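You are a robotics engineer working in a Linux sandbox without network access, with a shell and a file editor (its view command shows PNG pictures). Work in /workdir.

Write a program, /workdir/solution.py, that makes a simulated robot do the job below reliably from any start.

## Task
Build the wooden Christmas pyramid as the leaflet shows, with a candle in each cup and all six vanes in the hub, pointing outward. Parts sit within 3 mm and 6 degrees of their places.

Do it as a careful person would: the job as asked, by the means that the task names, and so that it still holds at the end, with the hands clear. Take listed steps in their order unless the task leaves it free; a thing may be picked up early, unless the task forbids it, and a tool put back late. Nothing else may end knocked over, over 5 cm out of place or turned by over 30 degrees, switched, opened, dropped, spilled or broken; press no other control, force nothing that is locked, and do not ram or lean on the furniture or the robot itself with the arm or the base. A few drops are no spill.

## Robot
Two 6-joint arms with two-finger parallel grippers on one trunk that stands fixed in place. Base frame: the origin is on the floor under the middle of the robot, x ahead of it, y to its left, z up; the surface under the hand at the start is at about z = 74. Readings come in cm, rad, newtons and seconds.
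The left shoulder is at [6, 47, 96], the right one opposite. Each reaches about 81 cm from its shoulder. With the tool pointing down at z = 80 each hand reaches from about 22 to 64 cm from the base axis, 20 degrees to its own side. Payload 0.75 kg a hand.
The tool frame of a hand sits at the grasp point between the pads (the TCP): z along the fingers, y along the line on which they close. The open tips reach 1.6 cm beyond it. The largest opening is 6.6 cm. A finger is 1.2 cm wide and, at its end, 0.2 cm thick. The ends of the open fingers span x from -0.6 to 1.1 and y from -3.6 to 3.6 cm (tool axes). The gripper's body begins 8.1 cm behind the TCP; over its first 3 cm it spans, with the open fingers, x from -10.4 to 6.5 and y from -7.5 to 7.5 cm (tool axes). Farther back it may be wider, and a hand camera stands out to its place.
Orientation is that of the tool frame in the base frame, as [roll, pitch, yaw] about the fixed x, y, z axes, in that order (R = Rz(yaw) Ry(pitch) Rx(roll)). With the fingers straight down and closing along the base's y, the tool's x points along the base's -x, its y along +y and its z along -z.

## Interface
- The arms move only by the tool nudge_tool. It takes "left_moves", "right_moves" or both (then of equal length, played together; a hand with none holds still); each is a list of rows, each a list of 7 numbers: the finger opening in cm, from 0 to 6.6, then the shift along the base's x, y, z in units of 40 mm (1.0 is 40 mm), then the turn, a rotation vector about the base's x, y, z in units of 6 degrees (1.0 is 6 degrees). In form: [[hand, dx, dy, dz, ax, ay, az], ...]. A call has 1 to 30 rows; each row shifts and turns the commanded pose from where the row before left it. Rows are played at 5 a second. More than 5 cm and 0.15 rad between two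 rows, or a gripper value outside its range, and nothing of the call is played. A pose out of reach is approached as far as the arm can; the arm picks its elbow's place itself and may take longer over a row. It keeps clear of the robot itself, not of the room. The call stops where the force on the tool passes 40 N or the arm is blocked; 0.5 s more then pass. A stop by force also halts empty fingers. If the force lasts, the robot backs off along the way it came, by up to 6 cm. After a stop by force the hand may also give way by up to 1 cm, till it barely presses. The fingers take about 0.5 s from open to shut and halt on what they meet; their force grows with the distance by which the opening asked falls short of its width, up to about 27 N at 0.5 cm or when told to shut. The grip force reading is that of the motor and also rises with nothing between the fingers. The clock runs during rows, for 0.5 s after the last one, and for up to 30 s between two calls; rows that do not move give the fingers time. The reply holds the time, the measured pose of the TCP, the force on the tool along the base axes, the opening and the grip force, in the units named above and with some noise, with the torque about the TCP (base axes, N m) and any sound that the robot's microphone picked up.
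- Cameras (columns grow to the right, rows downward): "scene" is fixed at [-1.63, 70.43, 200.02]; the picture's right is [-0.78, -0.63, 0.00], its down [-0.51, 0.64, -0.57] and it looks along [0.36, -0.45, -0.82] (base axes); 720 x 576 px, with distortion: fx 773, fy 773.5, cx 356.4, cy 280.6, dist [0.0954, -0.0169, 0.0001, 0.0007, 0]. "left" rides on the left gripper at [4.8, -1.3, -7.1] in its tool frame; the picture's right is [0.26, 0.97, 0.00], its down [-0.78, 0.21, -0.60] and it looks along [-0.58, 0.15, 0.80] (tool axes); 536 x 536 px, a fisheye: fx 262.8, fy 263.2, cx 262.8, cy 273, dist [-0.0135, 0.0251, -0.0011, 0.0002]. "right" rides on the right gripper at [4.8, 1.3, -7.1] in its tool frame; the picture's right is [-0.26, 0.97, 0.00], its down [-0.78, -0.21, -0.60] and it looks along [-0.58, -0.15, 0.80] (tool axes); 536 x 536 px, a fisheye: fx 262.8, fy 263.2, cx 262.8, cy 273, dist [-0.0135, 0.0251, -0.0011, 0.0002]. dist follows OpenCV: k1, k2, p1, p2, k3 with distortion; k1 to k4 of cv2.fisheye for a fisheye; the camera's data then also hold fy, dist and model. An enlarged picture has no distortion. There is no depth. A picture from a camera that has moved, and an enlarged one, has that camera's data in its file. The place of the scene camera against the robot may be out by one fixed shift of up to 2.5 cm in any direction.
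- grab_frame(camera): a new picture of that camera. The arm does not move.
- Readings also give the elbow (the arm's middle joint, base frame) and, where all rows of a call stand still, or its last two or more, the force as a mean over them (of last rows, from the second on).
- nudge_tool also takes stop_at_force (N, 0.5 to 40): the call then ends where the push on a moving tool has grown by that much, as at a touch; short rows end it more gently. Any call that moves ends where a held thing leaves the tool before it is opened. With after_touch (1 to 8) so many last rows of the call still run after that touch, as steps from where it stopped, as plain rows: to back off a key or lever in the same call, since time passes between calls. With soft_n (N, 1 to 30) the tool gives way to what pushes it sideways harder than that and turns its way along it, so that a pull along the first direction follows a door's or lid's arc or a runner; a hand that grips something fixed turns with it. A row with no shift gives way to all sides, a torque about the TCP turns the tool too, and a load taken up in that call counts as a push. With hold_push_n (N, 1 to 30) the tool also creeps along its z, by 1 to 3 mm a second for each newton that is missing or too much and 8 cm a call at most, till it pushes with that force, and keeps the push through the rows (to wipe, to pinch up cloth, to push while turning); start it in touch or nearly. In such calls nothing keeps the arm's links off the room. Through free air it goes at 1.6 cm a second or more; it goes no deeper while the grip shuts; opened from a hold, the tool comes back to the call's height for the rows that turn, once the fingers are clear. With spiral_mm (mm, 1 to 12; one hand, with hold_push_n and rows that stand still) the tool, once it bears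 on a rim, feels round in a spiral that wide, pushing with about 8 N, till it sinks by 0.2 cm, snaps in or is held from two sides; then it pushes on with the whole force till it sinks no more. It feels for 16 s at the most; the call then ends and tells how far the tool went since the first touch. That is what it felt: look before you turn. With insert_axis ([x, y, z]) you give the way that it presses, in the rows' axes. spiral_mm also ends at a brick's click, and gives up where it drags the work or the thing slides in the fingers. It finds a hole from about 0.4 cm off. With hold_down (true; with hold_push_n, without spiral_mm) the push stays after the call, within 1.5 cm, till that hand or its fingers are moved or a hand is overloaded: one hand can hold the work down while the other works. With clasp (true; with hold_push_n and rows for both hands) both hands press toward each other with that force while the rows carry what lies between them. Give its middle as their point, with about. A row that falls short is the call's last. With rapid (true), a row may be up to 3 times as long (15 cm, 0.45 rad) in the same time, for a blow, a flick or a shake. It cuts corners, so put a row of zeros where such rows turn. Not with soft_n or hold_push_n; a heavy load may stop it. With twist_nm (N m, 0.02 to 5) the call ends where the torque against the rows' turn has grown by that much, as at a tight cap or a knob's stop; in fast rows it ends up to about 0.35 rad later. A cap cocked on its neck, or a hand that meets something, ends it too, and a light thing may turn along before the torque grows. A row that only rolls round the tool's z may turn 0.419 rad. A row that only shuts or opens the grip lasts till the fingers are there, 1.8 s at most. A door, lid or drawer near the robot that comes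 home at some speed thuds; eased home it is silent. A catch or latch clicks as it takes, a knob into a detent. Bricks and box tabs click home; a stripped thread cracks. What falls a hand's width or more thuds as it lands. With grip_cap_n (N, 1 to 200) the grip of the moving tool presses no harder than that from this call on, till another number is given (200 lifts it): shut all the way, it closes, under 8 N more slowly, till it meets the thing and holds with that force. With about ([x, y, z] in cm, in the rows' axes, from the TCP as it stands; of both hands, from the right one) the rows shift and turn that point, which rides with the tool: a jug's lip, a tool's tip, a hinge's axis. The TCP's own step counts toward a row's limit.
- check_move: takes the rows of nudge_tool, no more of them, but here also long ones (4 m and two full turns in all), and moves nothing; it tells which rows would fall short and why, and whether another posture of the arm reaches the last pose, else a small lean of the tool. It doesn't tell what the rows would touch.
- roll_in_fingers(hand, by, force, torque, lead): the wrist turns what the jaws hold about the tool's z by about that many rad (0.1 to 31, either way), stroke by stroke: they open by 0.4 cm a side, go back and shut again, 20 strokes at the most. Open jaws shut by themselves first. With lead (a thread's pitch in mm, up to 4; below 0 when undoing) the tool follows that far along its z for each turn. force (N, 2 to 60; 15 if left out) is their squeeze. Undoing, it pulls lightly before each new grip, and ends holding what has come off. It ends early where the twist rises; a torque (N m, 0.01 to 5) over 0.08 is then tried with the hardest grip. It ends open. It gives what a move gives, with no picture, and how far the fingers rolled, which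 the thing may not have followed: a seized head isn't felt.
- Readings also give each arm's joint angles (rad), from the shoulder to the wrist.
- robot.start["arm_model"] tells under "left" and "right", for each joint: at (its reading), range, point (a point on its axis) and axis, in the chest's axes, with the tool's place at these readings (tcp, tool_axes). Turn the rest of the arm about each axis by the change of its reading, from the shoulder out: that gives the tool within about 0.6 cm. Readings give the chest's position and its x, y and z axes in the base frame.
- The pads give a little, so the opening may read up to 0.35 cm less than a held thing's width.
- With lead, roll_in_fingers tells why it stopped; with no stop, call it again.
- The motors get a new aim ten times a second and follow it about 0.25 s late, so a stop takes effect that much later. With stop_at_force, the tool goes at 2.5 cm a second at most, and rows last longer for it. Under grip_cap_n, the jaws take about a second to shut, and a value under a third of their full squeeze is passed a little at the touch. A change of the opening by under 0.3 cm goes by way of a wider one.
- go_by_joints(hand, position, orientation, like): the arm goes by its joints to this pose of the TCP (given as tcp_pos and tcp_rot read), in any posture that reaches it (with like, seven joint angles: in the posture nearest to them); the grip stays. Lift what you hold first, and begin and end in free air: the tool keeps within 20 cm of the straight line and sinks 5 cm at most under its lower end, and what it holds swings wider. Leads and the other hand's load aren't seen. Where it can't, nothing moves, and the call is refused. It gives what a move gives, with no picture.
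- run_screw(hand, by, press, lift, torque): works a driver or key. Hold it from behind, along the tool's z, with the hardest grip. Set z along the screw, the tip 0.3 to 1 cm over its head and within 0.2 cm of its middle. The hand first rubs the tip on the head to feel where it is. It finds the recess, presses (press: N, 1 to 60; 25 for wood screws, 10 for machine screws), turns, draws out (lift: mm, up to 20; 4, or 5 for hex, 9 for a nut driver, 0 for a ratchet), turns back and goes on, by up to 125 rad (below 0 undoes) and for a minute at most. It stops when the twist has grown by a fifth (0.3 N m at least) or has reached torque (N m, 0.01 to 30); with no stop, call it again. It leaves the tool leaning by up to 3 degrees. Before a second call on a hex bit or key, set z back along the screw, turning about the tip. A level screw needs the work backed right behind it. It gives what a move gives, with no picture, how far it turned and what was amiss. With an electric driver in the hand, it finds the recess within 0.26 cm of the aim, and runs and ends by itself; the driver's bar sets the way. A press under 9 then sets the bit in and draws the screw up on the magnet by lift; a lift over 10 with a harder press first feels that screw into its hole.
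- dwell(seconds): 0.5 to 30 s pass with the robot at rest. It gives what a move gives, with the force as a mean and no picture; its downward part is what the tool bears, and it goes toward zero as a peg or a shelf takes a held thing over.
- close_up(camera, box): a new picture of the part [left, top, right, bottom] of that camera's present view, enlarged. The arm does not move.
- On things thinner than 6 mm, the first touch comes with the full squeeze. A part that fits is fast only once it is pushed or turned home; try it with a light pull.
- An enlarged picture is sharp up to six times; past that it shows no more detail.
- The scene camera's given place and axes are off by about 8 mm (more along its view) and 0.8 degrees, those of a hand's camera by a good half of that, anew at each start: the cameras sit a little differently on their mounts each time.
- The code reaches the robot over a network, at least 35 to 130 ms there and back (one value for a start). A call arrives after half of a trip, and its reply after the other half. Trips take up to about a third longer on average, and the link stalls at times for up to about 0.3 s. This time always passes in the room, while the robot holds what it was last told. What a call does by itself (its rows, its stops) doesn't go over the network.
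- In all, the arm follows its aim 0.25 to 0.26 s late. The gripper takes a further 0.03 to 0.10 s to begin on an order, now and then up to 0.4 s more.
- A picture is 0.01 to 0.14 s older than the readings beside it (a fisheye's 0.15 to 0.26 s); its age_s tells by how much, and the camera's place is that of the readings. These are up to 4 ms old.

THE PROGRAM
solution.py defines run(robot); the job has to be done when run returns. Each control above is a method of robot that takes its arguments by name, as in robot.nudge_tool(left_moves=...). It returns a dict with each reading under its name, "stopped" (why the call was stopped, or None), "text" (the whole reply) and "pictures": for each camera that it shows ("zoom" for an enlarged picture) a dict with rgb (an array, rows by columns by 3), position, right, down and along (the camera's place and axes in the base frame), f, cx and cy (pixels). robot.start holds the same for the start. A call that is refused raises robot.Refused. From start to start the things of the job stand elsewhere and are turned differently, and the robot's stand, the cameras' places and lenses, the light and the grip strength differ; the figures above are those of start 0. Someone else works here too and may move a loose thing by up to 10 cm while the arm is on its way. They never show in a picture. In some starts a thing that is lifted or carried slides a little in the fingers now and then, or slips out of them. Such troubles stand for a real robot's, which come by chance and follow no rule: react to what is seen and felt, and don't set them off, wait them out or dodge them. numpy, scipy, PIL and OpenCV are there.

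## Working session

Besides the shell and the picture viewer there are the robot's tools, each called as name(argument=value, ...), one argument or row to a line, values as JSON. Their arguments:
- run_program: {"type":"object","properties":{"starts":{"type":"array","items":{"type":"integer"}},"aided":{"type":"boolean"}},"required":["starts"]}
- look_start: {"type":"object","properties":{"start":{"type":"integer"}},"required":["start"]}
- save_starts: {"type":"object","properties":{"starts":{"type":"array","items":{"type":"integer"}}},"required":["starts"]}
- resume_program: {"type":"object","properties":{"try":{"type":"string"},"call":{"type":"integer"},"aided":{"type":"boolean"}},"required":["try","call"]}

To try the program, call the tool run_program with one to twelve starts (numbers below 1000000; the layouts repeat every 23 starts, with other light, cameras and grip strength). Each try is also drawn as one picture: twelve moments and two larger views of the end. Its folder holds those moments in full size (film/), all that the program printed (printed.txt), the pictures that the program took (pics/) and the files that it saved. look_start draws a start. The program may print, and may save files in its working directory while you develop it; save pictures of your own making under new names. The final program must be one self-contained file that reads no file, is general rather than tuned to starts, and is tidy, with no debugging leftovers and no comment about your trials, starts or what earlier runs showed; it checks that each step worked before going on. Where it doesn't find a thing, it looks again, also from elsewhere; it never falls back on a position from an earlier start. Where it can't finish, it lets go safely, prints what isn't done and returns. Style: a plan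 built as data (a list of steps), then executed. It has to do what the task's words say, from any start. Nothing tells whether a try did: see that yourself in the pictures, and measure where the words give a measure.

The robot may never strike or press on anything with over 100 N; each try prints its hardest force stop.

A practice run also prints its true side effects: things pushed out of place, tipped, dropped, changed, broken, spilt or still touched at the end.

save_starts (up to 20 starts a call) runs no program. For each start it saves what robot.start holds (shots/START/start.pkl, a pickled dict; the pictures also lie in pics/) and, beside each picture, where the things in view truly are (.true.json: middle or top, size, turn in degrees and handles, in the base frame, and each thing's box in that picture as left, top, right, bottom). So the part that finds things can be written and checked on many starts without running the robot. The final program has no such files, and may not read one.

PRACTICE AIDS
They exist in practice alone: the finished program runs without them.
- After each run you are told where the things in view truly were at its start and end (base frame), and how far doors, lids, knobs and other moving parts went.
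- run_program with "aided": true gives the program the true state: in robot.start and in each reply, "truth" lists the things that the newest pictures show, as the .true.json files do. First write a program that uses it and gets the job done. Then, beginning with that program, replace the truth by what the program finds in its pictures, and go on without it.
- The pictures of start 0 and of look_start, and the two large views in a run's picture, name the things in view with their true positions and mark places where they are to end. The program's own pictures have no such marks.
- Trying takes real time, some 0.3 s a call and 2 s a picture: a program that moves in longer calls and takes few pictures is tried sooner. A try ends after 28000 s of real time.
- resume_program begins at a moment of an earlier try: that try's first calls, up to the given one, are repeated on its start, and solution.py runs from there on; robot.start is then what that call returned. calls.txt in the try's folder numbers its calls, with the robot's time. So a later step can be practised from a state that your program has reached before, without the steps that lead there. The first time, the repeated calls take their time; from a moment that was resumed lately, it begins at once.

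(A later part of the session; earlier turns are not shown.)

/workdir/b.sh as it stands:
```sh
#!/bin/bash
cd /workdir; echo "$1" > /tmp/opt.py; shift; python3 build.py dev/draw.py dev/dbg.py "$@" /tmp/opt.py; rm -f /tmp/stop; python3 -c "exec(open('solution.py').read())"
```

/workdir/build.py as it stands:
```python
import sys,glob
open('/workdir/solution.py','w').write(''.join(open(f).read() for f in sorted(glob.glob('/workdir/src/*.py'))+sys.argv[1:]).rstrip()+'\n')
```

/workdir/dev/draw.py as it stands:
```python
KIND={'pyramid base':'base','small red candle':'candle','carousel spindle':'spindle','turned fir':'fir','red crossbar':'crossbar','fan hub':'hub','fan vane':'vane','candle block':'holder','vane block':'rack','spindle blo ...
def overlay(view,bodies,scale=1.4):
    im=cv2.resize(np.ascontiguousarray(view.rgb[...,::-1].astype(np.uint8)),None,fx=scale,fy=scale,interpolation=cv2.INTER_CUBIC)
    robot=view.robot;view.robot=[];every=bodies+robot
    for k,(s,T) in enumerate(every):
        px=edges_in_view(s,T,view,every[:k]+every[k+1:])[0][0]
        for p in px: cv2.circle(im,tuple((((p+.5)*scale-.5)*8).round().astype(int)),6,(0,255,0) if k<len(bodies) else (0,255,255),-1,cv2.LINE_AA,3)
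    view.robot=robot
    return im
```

```bash
cd /workdir; cat src/80_skills.py src/85_shove.py src/90_run.py
```

```text
# ---------------------------------------------------------------- handling parts

EMPTY = 0.05


def approach(arm, goal, thing):
    """Come down to a pose near a thing, with a look on the way whether it is still there."""
    space, load = Space(arm), arm.held and (arm.held.shape, arm.held.local)

    def awkwardness(above):
        way = [blend(goal, above, share) for share in (0.3, 0.6, 1)]
        return strain(arm.hand, np.array(way)).max() / 3 - sum(space.room(T, arm.opening, load, 3.0) for T in way)

    if apart(arm.T, goal) > 12:
        travel(arm, min((shifted(goal, 9 * unit(Z - back * goal[:3, 2])) for back in (0.6, 0, 2, 9)), key=awkwardness))
        expected = thing.T
        sight([arm], [thing], jolt=2.0)
        if apart(expected, thing.T) > 3:
            raise Setback(f"the {thing.kind} has moved")
        glance(arm)
    travel(arm, goal)


def close_on(arm, grip, thing, hold, skewed=False):
    """Close the jaws on a thing; hold is the tool's pose in the thing's axes."""
    arm.opening = grip.gape
    thing.failures.append((arm, grip.T))
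    approach(arm, backed(thing.T @ hold), thing)
    sight([arm], [thing])
    if norm(arm.miss(backed(thing.T @ hold))) > 1.5 or apart(arm.T, backed(thing.T @ hold)) > 9:
        raise Setback(f"the {thing.kind} has moved")
    arm.glide(backed(thing.T @ hold, 2.2))
    sight([arm], [thing])
    arm.glide(thing.T @ hold, 0.5, False)
    arm.settle(thing.T @ hold, 0.1)
    thing.handled = True
    for opening, rise in ((1.35, 0), (0.95, 0.2), (0.55, 0.4), (0.15, 0.5)) if skewed else ():
        arm.opening = grip.width + opening
        with suppress(Setback):
            arm.glide(shifted(thing.T @ hold, rise * (thing.kind == "vane") * Z), free=False)
    arm.jaws(0)
    if arm.width < EMPTY or not skewed and abs(arm.width + 0.13 - grip.width) > 0.4:
        let_go(arm, grip.gape)
        sight([arm], [thing], jolt=2.0)
        raise Setback(f"the jaws missed the {thing.kind}")
    thing.failures.pop()


def grasp(leg, thing, hold):
    arm, grip = leg.arm, leg.grip
    skewed = leg.action == "pick" and grip.skew.trace() < 3.99
    close_on(arm, grip, thing, hold, skewed)
    thing.put(arm, arm.T @ inverse(grip.T if skewed else hold), np.array([0.15, 0.06, 0.15]) * (1 + 2 * skewed),
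              np.array([0.02, 0.04, 0.02]) * (1 + 3 * skewed), arm.T @ pose(p=PINCH))
    thing.grip, thing.seat = grip, None


def let_go(arm, gape):
    """Ease off, open the jaws and draw back."""
    arm.follow([arm.T], False)
    arm.jaws(arm.width + 0.5)
    arm.opening = max(arm.opening, gape)
    arm.glide(backed(arm.T), 0.7)


def lift_clear(arm, least):
    """Raise the held part until it is free of whatever it was in or on."""
    thing = arm.held
    for height in np.arange(least, SPINDLE_LENGTH, 0.5):
        body = [(thing.shape, shifted(thing.T, height * Z))]
        if min(clearance(body, arm.cell.bodies([thing]), 1.0), headroom(body)) > 0.6:
            if height:
                arm.glide(shifted(arm.T, height * Z), 0.5)
            return


def pick(leg, thing):
    park(leg.arm.partner)
    grasp(leg, thing, inverse(thing.T) @ leg.tool)
    lift_clear(leg.arm, LIFT)
    sight([leg.arm], [thing])


def hand_over(leg, thing):
    hold = inverse(leg.tool @ thing.local) @ leg.taker.tool
    park(leg.arm.partner)
    travel(leg.arm, leg.tool)
    sight([leg.arm], [thing])
    grasp(leg.taker, thing, hold)
    let_go(leg.arm, leg.grip.gape)
    sight([leg.arm, leg.taker.arm], [thing])


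def lower(arm, tool_at, height, to, step):
    """Go down in steps, each of which is also the most that the hand presses; tell whether it got there."""
    stalls = 0
    while height() > to and stalls < 2:
        before = height()
        aim = max(before - step, to - 0.35)
        arm.glide(tool_at(aim), 0.15 + step / 8, False)
        stalls = stalls + 1 if before - height() < 0.22 * (before - aim) else 0
    return height() <= to


def set_down(leg, thing):
    arm = leg.arm
    park(arm.partner)
    travel(arm, shifted(leg.tool, LIFT * Z))
    glance(arm)
    arm.cell.track(thing, arm.cell.picture(arm, place(thing.T, thing.shape.corners)), 1.0)
    down = shifted(leg.tool, -headroom([(thing.shape, leg.tool @ thing.local), *finger_bodies(leg.tool, arm.width)]) * Z)
    arm.glide(shifted(down, 1.0 * Z), 0.6)
    lower(arm, lambda h: shifted(down, h * Z), lambda: -arm.miss(down)[2], -0.5, 0.35)
    thing.grip = None
    thing.lay(on_table(thing.shape, thing.T, 1), 0.2 if leg.grip.slant.trace() > 3.99 else 0.8)
    let_go(arm, leg.grip.gape)
    sight([arm], [thing], jolt=2.0)


def put_aside(arm):
    """Lay the held part on a free spot, as nearly upright as the arm allows."""
    thing, space, options = arm.held, Space(arm, partner=False), []
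    for spot in free_spots(arm.cell, thing, *ON_TABLE, 5.0, 600):
        lean = turn(RANDOM.normal(0, RANDOM.choice([0, 0.3, 1.5]), 3))
        T = pose(lean @ about_z(RANDOM.uniform(-np.pi, np.pi))) @ thing.shape.rests[0]
        T = shifted(T, (spot - place(T, thing.shape.middle)) * [1, 1, 0] - headroom([(thing.shape, T)]) * Z)
        tool = T @ inverse(thing.local)
        cost = strain(arm.hand, np.array([tool, backed(tool), shifted(tool, LIFT * Z)])).max()
        if cost < np.inf:
            room = clearance([(thing.shape, T)], space.obstacles, space.room(tool, thing.grip.gape, limit=1.0))
            options.append((cost + 5 * norm(turn_vector(lean)) - 8 * room, tool))
    if not options:
        raise Setback(f"no place to lay the {thing.kind} down")
    set_down(Leg("lay", arm, thing.grip, min(options, key=lambda option: option[0])[1], None), thing)


class Insertion:
    """Takes a held part into its seat, watched by the other hand."""

    def __init__(self, leg, thing):
        self.arm, self.seat, self.thing = leg.arm, leg.taker, thing
        self.home = inverse(self.seat.host.T) @ leg.tool @ thing.local
        self.tip = thing.shape.low[2] * Z
        self.guides = self.arm.cell.all("spindle") if thing.kind in ("fir", "crossbar", "hub") else []
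        self.eyes, self.probe = [self.arm], np.zeros(3)

    def part_at(self, height):
        """The part's pose so high above its seat; at the spindle's top it follows the spindle's lean."""
        T = self.seat.host.T @ self.home @ pose(p=height * Z + self.probe)
        for spindle in self.guides:
            off = unplace(T, place(spindle.T, SPINDLE_LENGTH * Z)) * [1, 1, 0] + self.probe
            T = T @ pose(p=off * ramp(self.seat.mouths[0] - height, 3.0, 1.0))
        return T

    def tool_at(self, height):
        return self.part_at(height) @ inverse(self.thing.local)

    def height(self):
        return unplace(self.seat.T, place(self.thing.T, self.tip))[2] - self.tip[2]

    def offset(self):
        """How far the part's tip lies beside its way in."""
        return norm(place(self.part_at(self.height()), self.tip) - place(self.thing.T, self.tip))

    def around(self, height, radius):
        return place(self.part_at(height), self.tip + radius * ring(8))

    def post_watch(self):
        """Bring the other hand's camera to where it sees the last mouth from a new side."""
        arm, mouths = self.arm, self.seat.mouths
        way = [self.tool_at(height) for height in np.arange(0, mouths[0] + 2, 4)] + [backed(self.tool_at(0))]
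        if go_and_watch(arm.partner, self.around(mouths[-1] + 0.3, 1.2), others=[eye.camera.T[:3, 3] for eye in self.eyes],
                        keep_off=[body for T in way for body in arm_bodies(arm.hand, T, WIDE)]):
            self.eyes = [arm, arm.partner]

    def look(self, mouth):
        points = np.vstack([place(self.thing.T, self.thing.shape.corners), self.around(mouth - 2, 3)])
        if self.seat.host.shape.portable:
            points = np.vstack([points, place(self.seat.host.T, self.seat.host.shape.corners)])
        points = points[norm(points - place(self.part_at(mouth), self.tip), axis=1) < 9.5]
        sight(self.eyes, [self.seat.host, self.thing, *self.guides], points)
        if self.offset() > 2.5 or slack(joints_for(self.arm.hand, self.tool_at(mouth))) < -0.05:
            raise Setback(f"the {self.thing.kind} is far from its way in")

    def line_up(self, mouth, above):
        """Hover over the mouth, then sink towards it in shrinking steps, in which no joint has to turn back."""
        for _ in range(3):
            self.arm.settle(self.tool_at(mouth + above), 0.2)
            self.look(mouth)
            if self.offset() < 0.4 and above < 1.5:
                break
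            above = 1.0
        for _ in range(9):
            above = self.height() - mouth
            if above < 0.14 or above < 0.4 and self.offset() < 0.05:
                break
            self.arm.glide(self.tool_at(mouth + 0.6 * above))

    def enter(self, mouth):
        for attempt in range(7):
            if attempt:
                self.arm.glide(shifted(self.arm.T, (mouth + 1.2 - self.height()) * Z), 0.5)
            if attempt in (2, 5):
                self.post_watch()
            self.probe = 0.1 * ring(4)[attempt % 4] * (attempt > 2)
            self.line_up(mouth, 1.0 if attempt else 2.0)
            if lower(self.arm, self.tool_at, self.height, mouth - 0.6, 0.35):
                return
        raise Setback(f"the {self.thing.kind} does not go in")

    def run(self):
        arm, thing, host = self.arm, self.thing, self.seat.host
        park(arm.partner)
        approach(arm, self.tool_at(self.seat.mouths[0] + 2), host)
        self.post_watch()
        for mouth in self.seat.mouths:
            lower(arm, self.tool_at, self.height, mouth + 2.4, 4)
            self.enter(mouth)
        lower(arm, self.tool_at, self.height, 1.2, 4)
        lower(arm, self.tool_at, self.height, -1.5, 0.45)
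        if self.height() > 0.6:
            raise Setback(f"the {thing.kind} sticks on its way in")
        gape, thing.grip, thing.seat = thing.grip.gape, None, self.seat
        thing.put(host, host.T @ self.home, [0.04, 0.04, 0.3], 2.5 * thing.shape.play, thing.T)
        let_go(arm, gape)
        sight(self.eyes, [host, thing], place(thing.T, thing.shape.corners))
        confirm_seat(arm.cell, thing)


ACTIONS = {"pick": pick, "pass": hand_over, "lay": set_down, "seat": lambda leg, thing: Insertion(leg, thing).run()}


# ---------------------------------------------------------------- bringing things into reach

FINGERTIP = np.array([0.36, 0, 1.6])


def reach(point):
    return min(norm((point - shoulder(hand))[:2]) for hand in SIDE)


def plan_shove(cell, movers, point, motion, length):
    """An arm and its tool poses that come down behind a point of the first mover and push it along; or None.

    The motion gives the movers' displacement for each share of the way, which is so many cm long.
    Where the arm can't reach behind a loose part, the fingertips come down on its far edge and drag it.
    """
    lead, step, tilts, options = 28, 0.25, np.arange(70) * DEG, []
    track = [place(motion(k * step / length), point) for k in range(-lead, int(length / step) + 1)]
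    before, after = [thing.body for thing in movers], [(movers[0].shape, motion(1) @ movers[0].T)]

    def easiest(hand, spot):
        x, y, _ = spot - shoulder(hand)
        tools = np.array([pose(about_z(np.arctan2(y, x)) @ about_y(np.pi - tilt), spot) for tilt in tilts]) @ pose(p=-FINGERTIP)
        costs = strain(hand, np.array([tools, pose(p=LIFT * Z) @ tools]), -0.02).max(0) + tilts ** 2
        costs -= slack(joints_for(hand, tools))
        return tools[costs.argmin()], costs.min()

    def last_clear(tools, bodies, margin):
        return next((k for k in range(len(tools))[::-1] if clearance(finger_bodies(tools[k], 0), bodies, 1) > margin), 0)

    for arm in cell.arms.values():
        tools, costs = zip(*(easiest(arm.hand, spot) for spot in track))
        first, last, space = last_clear(tools[:lead], before, 0.45), last_clear(tools, after, 0), Space(arm, movers, False)
        if not movers[0].seat:
            first = max(first, np.isfinite(costs).argmax())
        if not arm.held and 0 < first < last and all(space.room(T, 0) > 0.1 for T in tools[first:last:3]):
            options.append((max(costs[first:]), arm, [*tools[first:last:2], tools[last], tools[last], tools[max(last - 3, first)]]))
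    return next((option[1:] for option in sorted(options, key=lambda option: option[0]) if option[0] < np.inf), None)


def shove(arm, tools, thing):
    park(arm.partner)
    arm.opening, expected = 0.0, thing.T
    approach(arm, shifted(tools[0], LIFT * Z), thing)
    sight([arm], [thing])
    if apart(expected, thing.T) > 2:
        raise Setback(f"the {thing.kind} has moved")
    arm.glide(shifted(tools[0], 1.3 * Z), 0.6)
    clear = lower(arm, lambda h: shifted(tools[0], h * Z), lambda: -arm.miss(tools[0])[2], 0.2, 0.35)
    arm.follow([shifted(T, 0 if clear else (-arm.miss(tools[0])[2] - 0.3) * Z) for T in tools], False)
    arm.glide(shifted(tools[-1], LIFT * Z), 0.6)


def turned_seats(seats):
    """For each arm, the free slot that the least turn of the hub would bring to face it."""
    def facing(seat, hand):
        x, y, _ = unplace(seat.T, shoulder(hand)) + SLOTS[0][:3, 3]
        return seat._replace(spin=np.arctan2(y, x))

    nearest = [min((facing(seat, hand) for seat in seats), key=lambda seat: abs(seat.spin)) for hand in SIDE]
    return [seat for seat in nearest if abs(seat.spin) > 15 * DEG]


def turn_hub(cell, hub, spin):
    """Turn the hub by pushing against the neck of a vane that is in it."""
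    def motion(share):
        return pose(about_z(share * spin), hub.middle) @ pose(p=-hub.middle)

    vanes = [vane for vane in cell.all("vane") if vane.seat]
    for vane in sorted(vanes, key=lambda vane: reach(place(motion(0.5), vane.middle))):
        plan = plan_shove(cell, [vane, *vanes], place(vane.T, [3.8, 0, -0.5]), motion, 7.2 * abs(spin))
        if plan:
            shove(*plan, vane)
            hub.local = hub.local @ pose(about_z(spin))
            hub.loosen(0, [0.02, 0.02, 0.08], hub.T)
            sight(plan[:1], [vane, hub], np.vstack([place(thing.T, thing.shape.corners) for thing in (vane, hub)]))
            return
    raise Setback("no way to turn the hub")


def rake(cell, thing):
    """Push a part for which there is no grip to where it lies nearer and freer."""
    others, options = cell.bodies([thing]), []

    def room(shift):
        return clearance([(thing.shape, shifted(thing.T, shift))], others, 3.0)

    for shift in ring(40) * RANDOM.uniform(3, 9, (40, 1)):
        goal = thing.middle + shift
        if cell.inland(goal) > 7 and all(room(share * shift) > min(room(0), 0.3) - 0.1 for share in shares(1, 0.15)):
            options.append((max(reach(goal) - 50, 0) - room(shift), shift))
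    point = np.r_[thing.middle[:2], TABLE + max(headroom([thing.body]), 0) + 0.6]
    for _, shift in sorted(options, key=lambda option: option[0]):
        plan = plan_shove(cell, [thing], point, lambda share: pose(p=share * shift), norm(shift))
        if plan:
            shove(*plan, thing)
            thing.lay(shifted(thing.T, shift), 1.0)
            look_for(cell, thing)
            return
    raise Lost(thing)


def easier_stand(cell, step):
    """A pose near the base's place from which its free cups are clearly easier to reach; None if there is none."""
    base, part = cell.all("base")[0], cell.all(step.part)[0]
    here, others = base.T, [thing.body for thing in cell.things if base not in thing.stack]

    def cost(T):
        base.local = T
        worst = max(Transfer(cell, part, [seat]).seating_cost() for seat in free_seats(cell, step))
        base.local = here
        return min(worst, 6 + reach(T[:3, 3]) / 2)

    least, best = cost(here) - 0.6, None
    for distance, heading, spin in product((4.2, 8, 12), (180, 140, 220), (0, -22, 22)):
        T = shifted(base.origin @ pose(about_z(spin * DEG)), distance * about_z(heading * DEG)[:, 0])
        price = 0.3 * (distance - 4.2) + 0.01 * abs(spin)
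        way = [(base.shape, blend(here, T, share)) for share in (0.3, 0.6, 1)]
        if least > price + 0.8 and cell.inland(T[:3, 3]) > 12 and clearance(way, others, 1.0) > 0.8:
            least, best = min((least, best), (cost(T) + price, T), key=lambda option: option[0])
    return best


def slide_base(cell, goal):
    """Draw the base to a pose by one of its cups."""
    base, options = cell.all("base")[0], []
    for arm, grip, cup, T in product(cell.arms.values(), GRIPS["base"], CUPS, SYMMETRIES["candle"]):
        hold = pose(p=cup) @ T @ grip.T
        tools = np.array([backed(at @ hold, distance) for at in (base.T, goal) for distance in (0, STANDOFF)])
        options.append((strain(arm.hand, tools).max() + grip.cost, arm, grip, hold, tools))
    for cost, arm, grip, hold, tools in sorted(options, key=lambda option: option[0]):
        space = Space(arm, partner=False)
        if cost < np.inf and not arm.held and all(space.room(T, grip.gape) > need for T, need in zip(tools, (0.15, 2))):
            park(arm.partner)
            close_on(arm, grip, base, hold)
            try:
                arm.glide(goal @ inverse(base.T) @ arm.T, 0.3, False)
            finally:
                base.lay(arm.T @ inverse(hold), 0.4)
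            let_go(arm, grip.gape)
            sight([arm], [base], jolt=2.0)
            return
    raise Setback("no grip on the base")


# ---------------------------------------------------------------- working through the plan

PATIENCE = 24


def plan_step(cell, step):
    """A part for a step, and the legs of its way if there is one."""
    seats, loose = free_seats(cell, step), [thing for thing in cell.all(step.part) if not thing.seat]
    if not seats or not loose:
        wanted = [under for thing in cell.kit if thing.kind in (step.host, step.part) for under in thing.stack]
        raise Lost(next(thing for thing in wanted if not thing.found))
    loose = [thing for thing in loose if thing.grip] or [thing for thing in loose if thing.handled] or loose
    loose.sort(key=lambda thing: len(thing.failures) - clearance([thing.body], cell.bodies([thing]), 5.0) / 3)
    if step.host == "base":
        seats = [max(seats, key=lambda seat: seat.T[0, 3])]
    elif len(seats) < len(SLOTS) and not loose[0].grip:
        seats += turned_seats(seats)
    for thing in loose * 2:
        legs = Transfer(cell, thing, seats).solve()
        if legs:
            return thing, legs
    return loose[0], []


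def advance(cell, step):
    """Do the next leg of a step, or what has to come before it."""
    thing, legs = plan_step(cell, step)
    stand = easier_stand(cell, step) if step.part == "candle" and not (thing.grip and legs) else None
    if stand is not None:
        slide_base(cell, stand)
    elif legs and legs[-1].taker.spin:
        turn_hub(cell, legs[-1].taker.host, np.clip(legs[-1].taker.spin, -75 * DEG, 75 * DEG))
    elif legs:
        ACTIONS[legs[0].action](legs[0], thing)
    elif thing.grip:
        put_aside(thing.parent)
    elif thing.parent:
        raise Lost(thing)
    else:
        rake(cell, thing)


def undone(cell):
    """The steps whose parts are not in their seats."""
    seated, steps = [thing.kind for thing in cell.kit if thing.seat and thing.found], []
    for step in PLAN:
        if step.part in seated:
            seated.remove(step.part)
        else:
            steps.append(step)
    return steps


def free_hands(cell):
    """Take the hands away from what they touch; give the part that has slipped out of one, if any."""
    fallen = None
    for arm in sorted(cell.arms.values(), key=lambda arm: bool(arm.held)):
        thing = arm.held
        if thing:
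            arm.jaws(0)
        if thing and arm.width < EMPTY:
            fallen, thing.grip = thing, None
            thing.lay(on_table(thing.shape, thing.T), 2.0)
        if arm.held:
            lift_clear(arm, 0)
        elif Space(arm).room(arm.T, arm.width) < 0.5:
            let_go(arm, arm.opening)
    return fallen


def find_in_hand(thing):
    """Look from two sides at a part that has shifted in the fingers; if that doesn't find it, lay it down."""
    arm = thing.parent
    for jolt in (1.5, 3.0, 5.0):
        go_and_watch(arm.partner, place(thing.T, thing.shape.cloud[::9] * 1.2), others=[arm.camera.T[:3, 3]])
        points = place(thing.T, thing.shape.middle + 1.5 * (thing.shape.corners - thing.shape.middle))
        marks = [arm.cell.track(thing, arm.cell.picture(eye, points), jolt) or 0 for eye in (arm.partner, arm)]
        if max(marks) > 0.65:
            return
    put_aside(arm)


def recover(cell, setback):
    lost = free_hands(cell) or getattr(setback, "thing", None)
    if lost and lost.grip:
        find_in_hand(lost)
    elif lost:
        look_for(cell, lost)


def build(cell):
    """Do the steps in their order and look the result over; give up on a step that keeps failing."""
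    setback, effort = None, Counter()
    while max(effort.values(), default=0) < PATIENCE:
        steps = undone(cell)
        effort[len(steps)] += 1
        try:
            if setback:
                recover(cell, setback)
                setback = None
            elif steps:
                advance(cell, steps[0])
            else:
                inspect(cell)
                return
        except Setback as trouble:
            print("Setback:", trouble)
            setback = trouble


def withdraw(cell):
    """Lay down whatever is still held and take both hands out of the way."""
    for arm in sorted(cell.arms.values(), key=lambda arm: not arm.held) * 3:
        with suppress(Setback):
            free_hands(cell)
            if arm.held:
                put_aside(arm)
            park(arm)


def run(robot):
    cell = Cell(robot)
    with suppress(Setback):
        survey(cell)
    if cell.things:
        build(cell)
    withdraw(cell)
    steps = undone(cell)
    print("Not done: " + ", ".join(step.name for step in steps) if steps else "The pyramid is built.")
```

```bash
cd /workdir; cat dev/dbg.py; ./b.sh "D.limit=4000"; wc solution.py
```

```text
import pickle,time,os,sys,traceback
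np.set_printoptions(precision=2,suppress=True,linewidth=200)
class D: seen={}; calls=0; pics=0; truth={}; view=None; marks=[]; cell=None; resume=None; stop=None; limit=3000; t0=time.time(); out=None; raw=True
def log(*a):
    if D.out is None: D.out=open('log.txt','w',buffering=1)
    _print(f'[{D.calls}]',*a,file=D.out)
_print=print
def print(*a): log('PRINT',*a);_print(*a)
def wrap(owner,name):
    old=owner[name] if isinstance(owner,dict) else getattr(owner,name)
    def deco(f):
        new=lambda *a,**k:f(old,*a,**k)
        owner.__setitem__(name,new) if isinstance(owner,dict) else setattr(owner,name,new)
    return deco
G=globals()
class Enough(Exception): pass
def flush():
    v=D.view
    if v is None: return
    D.view=None
    if D.marks or v.fisheye:
        if D.marks: D.cell.situate(v)
        im=overlay(v,D.cell.bodies(),1);cv2.putText(im,f'{v.n} '+' '.join(D.marks)[:70],(4,16),0,.45,(255,255,255),1,cv2.LINE_AA)
        os.makedirs('o',exist_ok=True);cv2.imwrite(f'o/{v.n}.jpg',im);log('  look',v.n,v.arm.hand[0],*D.marks)
    D.marks=[]
@wrap(Cell,'call')
def _(old,cell,name,**k):
    D.cell=cell;flush()
    if time.time()-D.t0>D.limit or os.path.exists('/tmp/stop'): raise Enough
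    D.calls+=1;r=old(cell,name,**k)
    if r.get('truth'):
        D.truth=r['truth']
        for u in D.truth:
            k=KIND.get(u['name'])
            if k and KIT.count(k)==1:
                t=cell.kit[KIT.index(k)]
                if k in D.seen and not t.handled and norm(np.subtract(u['centre'],D.seen[k]))>0.5: log('== MOVED',k,D.seen.pop(k),u['centre'],'hands',*[a.T[:3,3].round() for a in cell.arms.values()])
                D.seen.setdefault(k,u['centre'])
    if r.get('stopped'): log('STOPPED',r['stopped'])
    for line in r['text'].split('\n'):
        if 'sound' in line.lower() or 'heard' in line.lower(): log('SOUND',line[:200])
    return r
@wrap(Cell,'picture')
def _(old,cell,*a):
    v=old(cell,*a);v.n=D.calls;D.view=v;return v
@wrap(Cell,'track')
def _(old,cell,t,view,*a):
    A=inverse(view.arm.camera.T)@t.T;m=old(cell,t,view,*a);B=inverse(view.arm.camera.T)@t.T
    if view is D.view and (m is not None or not view.fisheye): D.marks.append(f"{t.kind[:3]}:"+('-' if m is None else f"{m*100:.0f}/{norm(place(A,t.shape.middle)-place(B,t.shape.middle))*10:.1f}mm/{norm(gap(A,B)[1])/DEG:.1f}d"))
    return m
def force(arm): return np.array(arm.cell.reply[arm.hand+'_force'])
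@wrap(Arm,'settle')
def _(old,arm,T,within):
    c=D.calls;old(arm,T,within);flush()
    if D.calls>c: log('  settle',D.calls-c,arm.miss(T)*10)
@wrap(Insertion,'line_up')
def _(old,s,mouth,above):
    old(s,mouth,above);log('  lined up above %.1f off %.1f'%((s.height()-mouth)*10,s.offset()*10))
for _n in ('slide_base','turn_hub','rake','look_for','put_aside','find_in_hand','inspect','withdraw','survey'):
    @wrap(G,_n)
    def _(old,*a):
        log('==',old.__name__,*[getattr(v,'kind',getattr(v,'hand','%.0f'%(v/DEG) if isinstance(v,float) else '')) for v in a],'t',D.cell.reply['t'] if D.cell else 0)
        try: old(*a)
        finally:
            flush()
            for t in [v for v in a if isinstance(v,Thing)] or ([t for t in D.cell.kit if t.seat] if old.__name__=='inspect' else []): log('  ->' if old.__name__!='inspect' else '  =>',t.found,state(t))
            if old.__name__ in('survey','look_for'): log('== missing',[t.kind for t in D.cell.kit if not t.found])
@wrap(Arm,'jaws')
def _(old,arm,o):
    p=place(arm.T,PINCH);old(arm,o);log('  jaws',arm.hand[0],round(o,2),arm.width,'moved',(place(arm.T,PINCH)-p)*10,force(arm))
@wrap(Arm,'glide')
def _(old,arm,T,pace=1.0,free=True):
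    p=place(arm.T,PINCH);old(arm,T,pace,free)
    if not free: log('   went',((place(arm.T,PINCH)-p)*10).round(1),'miss',(arm.miss(T)*10).round(1),'F',force(arm))
@wrap(G,'lower')
def _(old,arm,tool_at,height,to,step,*a):
    h=height();r=old(arm,tool_at,height,to,step,*a)
    if h>to: log('  lower %.2f -> %.2f (%.2f)'%(h,height(),to),r)
    return r
def true_of(t):
    c=[u for u in D.truth if KIND.get(u['name'])==t.kind]
    return min(c,key=lambda u:norm(t.middle-u['centre'])) if c else None
def state(t):
    u=true_of(t);s='' if u is None else f"TRUE {u['centre']} yaw {u['yaw']} tilt {u['tilt']}"
    if t.seat: E=inverse(t.seat.T)@t.T;s+=f" seat err {E[:3,3]*10} tilt {angle(E[:3,2],Z)/DEG:.1f}"+(' yaw %.1f'%(E[1,0]/DEG))*(t.kind=='vane')
    return f"{t.kind} est {t.middle} tilt {angle(t.T[:3,2],Z)/DEG:.0f} {s}"
for _n in list(ACTIONS):
    @wrap(ACTIONS,_n)
    def _(old,leg,t):
        log('==',leg.action,t.kind,leg.arm.hand,'w',leg.grip.width,'tilt %.0f'%(angle(leg.tool[:3,2],-Z)/DEG),'camup'*int(leg.tool[2,0]>.1),'skew %.0f'%(norm(turn_vector(leg.grip.skew[:3,:3]))/DEG),'q',joints_for(leg.arm.hand,leg.tool),'t',D.cell.reply['t'],'real %.0f cpu %.0f'%(time.time()-D.t0,time.process_time()))
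        try: old(leg,t)
        finally: flush();log('  ->',state(t))
SHARED={**{('s',k):s for k,s in SHAPES.items()},**{('p',st.part,i,j):p for j,st in enumerate(PLAN) for i,p in enumerate(st.places)}}
class P(pickle.Pickler):
    def persistent_id(s,o):
        if o is D.cell.robot: return ('robot',)
        if isinstance(o,type) and G.get(o.__name__) is o: return ('c',o.__name__)
        return next((k for k,v in SHARED.items() if v is o),None)
def load(f,robot=None):
    class U(pickle.Unpickler):
        def persistent_load(s,k): return robot if k[0]=='robot' else G[k[1]] if k[0]=='c' else SHARED[k]
    return U(open(f,'rb')).load()
def snap(cell):
    for a in cell.arms.values(): a.lens.rgb=None
    cell.reply={k:v for k,v in cell.reply.items() if k!='pictures'};os.makedirs('s',exist_ok=True);P(open(f's/{D.calls}.pkl','wb')).dump(cell)
@wrap(G,'advance')
def _(old,cell,step):
    D.cell=cell;snap(cell)
    if D.stop and step.name.startswith(D.stop): raise Enough
    old(cell,step)
@wrap(G,'sight')
def _(old,arms,*a,**k):
    snap(arms[0].cell);return old(arms,*a,**k)
@wrap(G,'run')
def _(old,robot):
    try:
        if robot.start['t']>0:
            D.calls=int(D.resume.split('/')[-1]);cell=load('/workdir/runs/%s/s/%s.pkl'%tuple(D.resume.split('/')),robot)
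            log('resumed',cell.reply['t'],robot.start['t']);cell.reply=robot.start;cell.recall(robot.start);D.cell=cell;build(cell);withdraw(cell)
        else: old(robot)
    except Enough: log('enough')
    except Exception: log(traceback.format_exc());_print('CRASH',traceback.format_exc()[-300:])
    flush();log('END undone',len(undone(D.cell)),'real %.0f cpu %.0f'%(time.time()-D.t0,time.process_time()))
@wrap(Arm,'follow')
def _(old,arm,poses,*a,**k):
    q,aim,w=arm.q,arm.aim,np.r_[force(arm),arm.cell.reply[arm.hand+'_moment']]
    try: old(arm,poses,*a,**k)
    finally: pickle.dump((D.calls,arm.hand,a,q,arm.readings_for(poses[-1]),arm.q,aim,D.sent,w,np.r_[force(arm),arm.cell.reply[arm.hand+'_moment']],arm.cell.reply['t']),open('moves.pkl','ab'))
@wrap(Arm,'send')
def _(old,arm,aims,**k):
    D.sent=aims[-1];return old(arm,aims,**k)
  2366  13655 112848 solution.py
```

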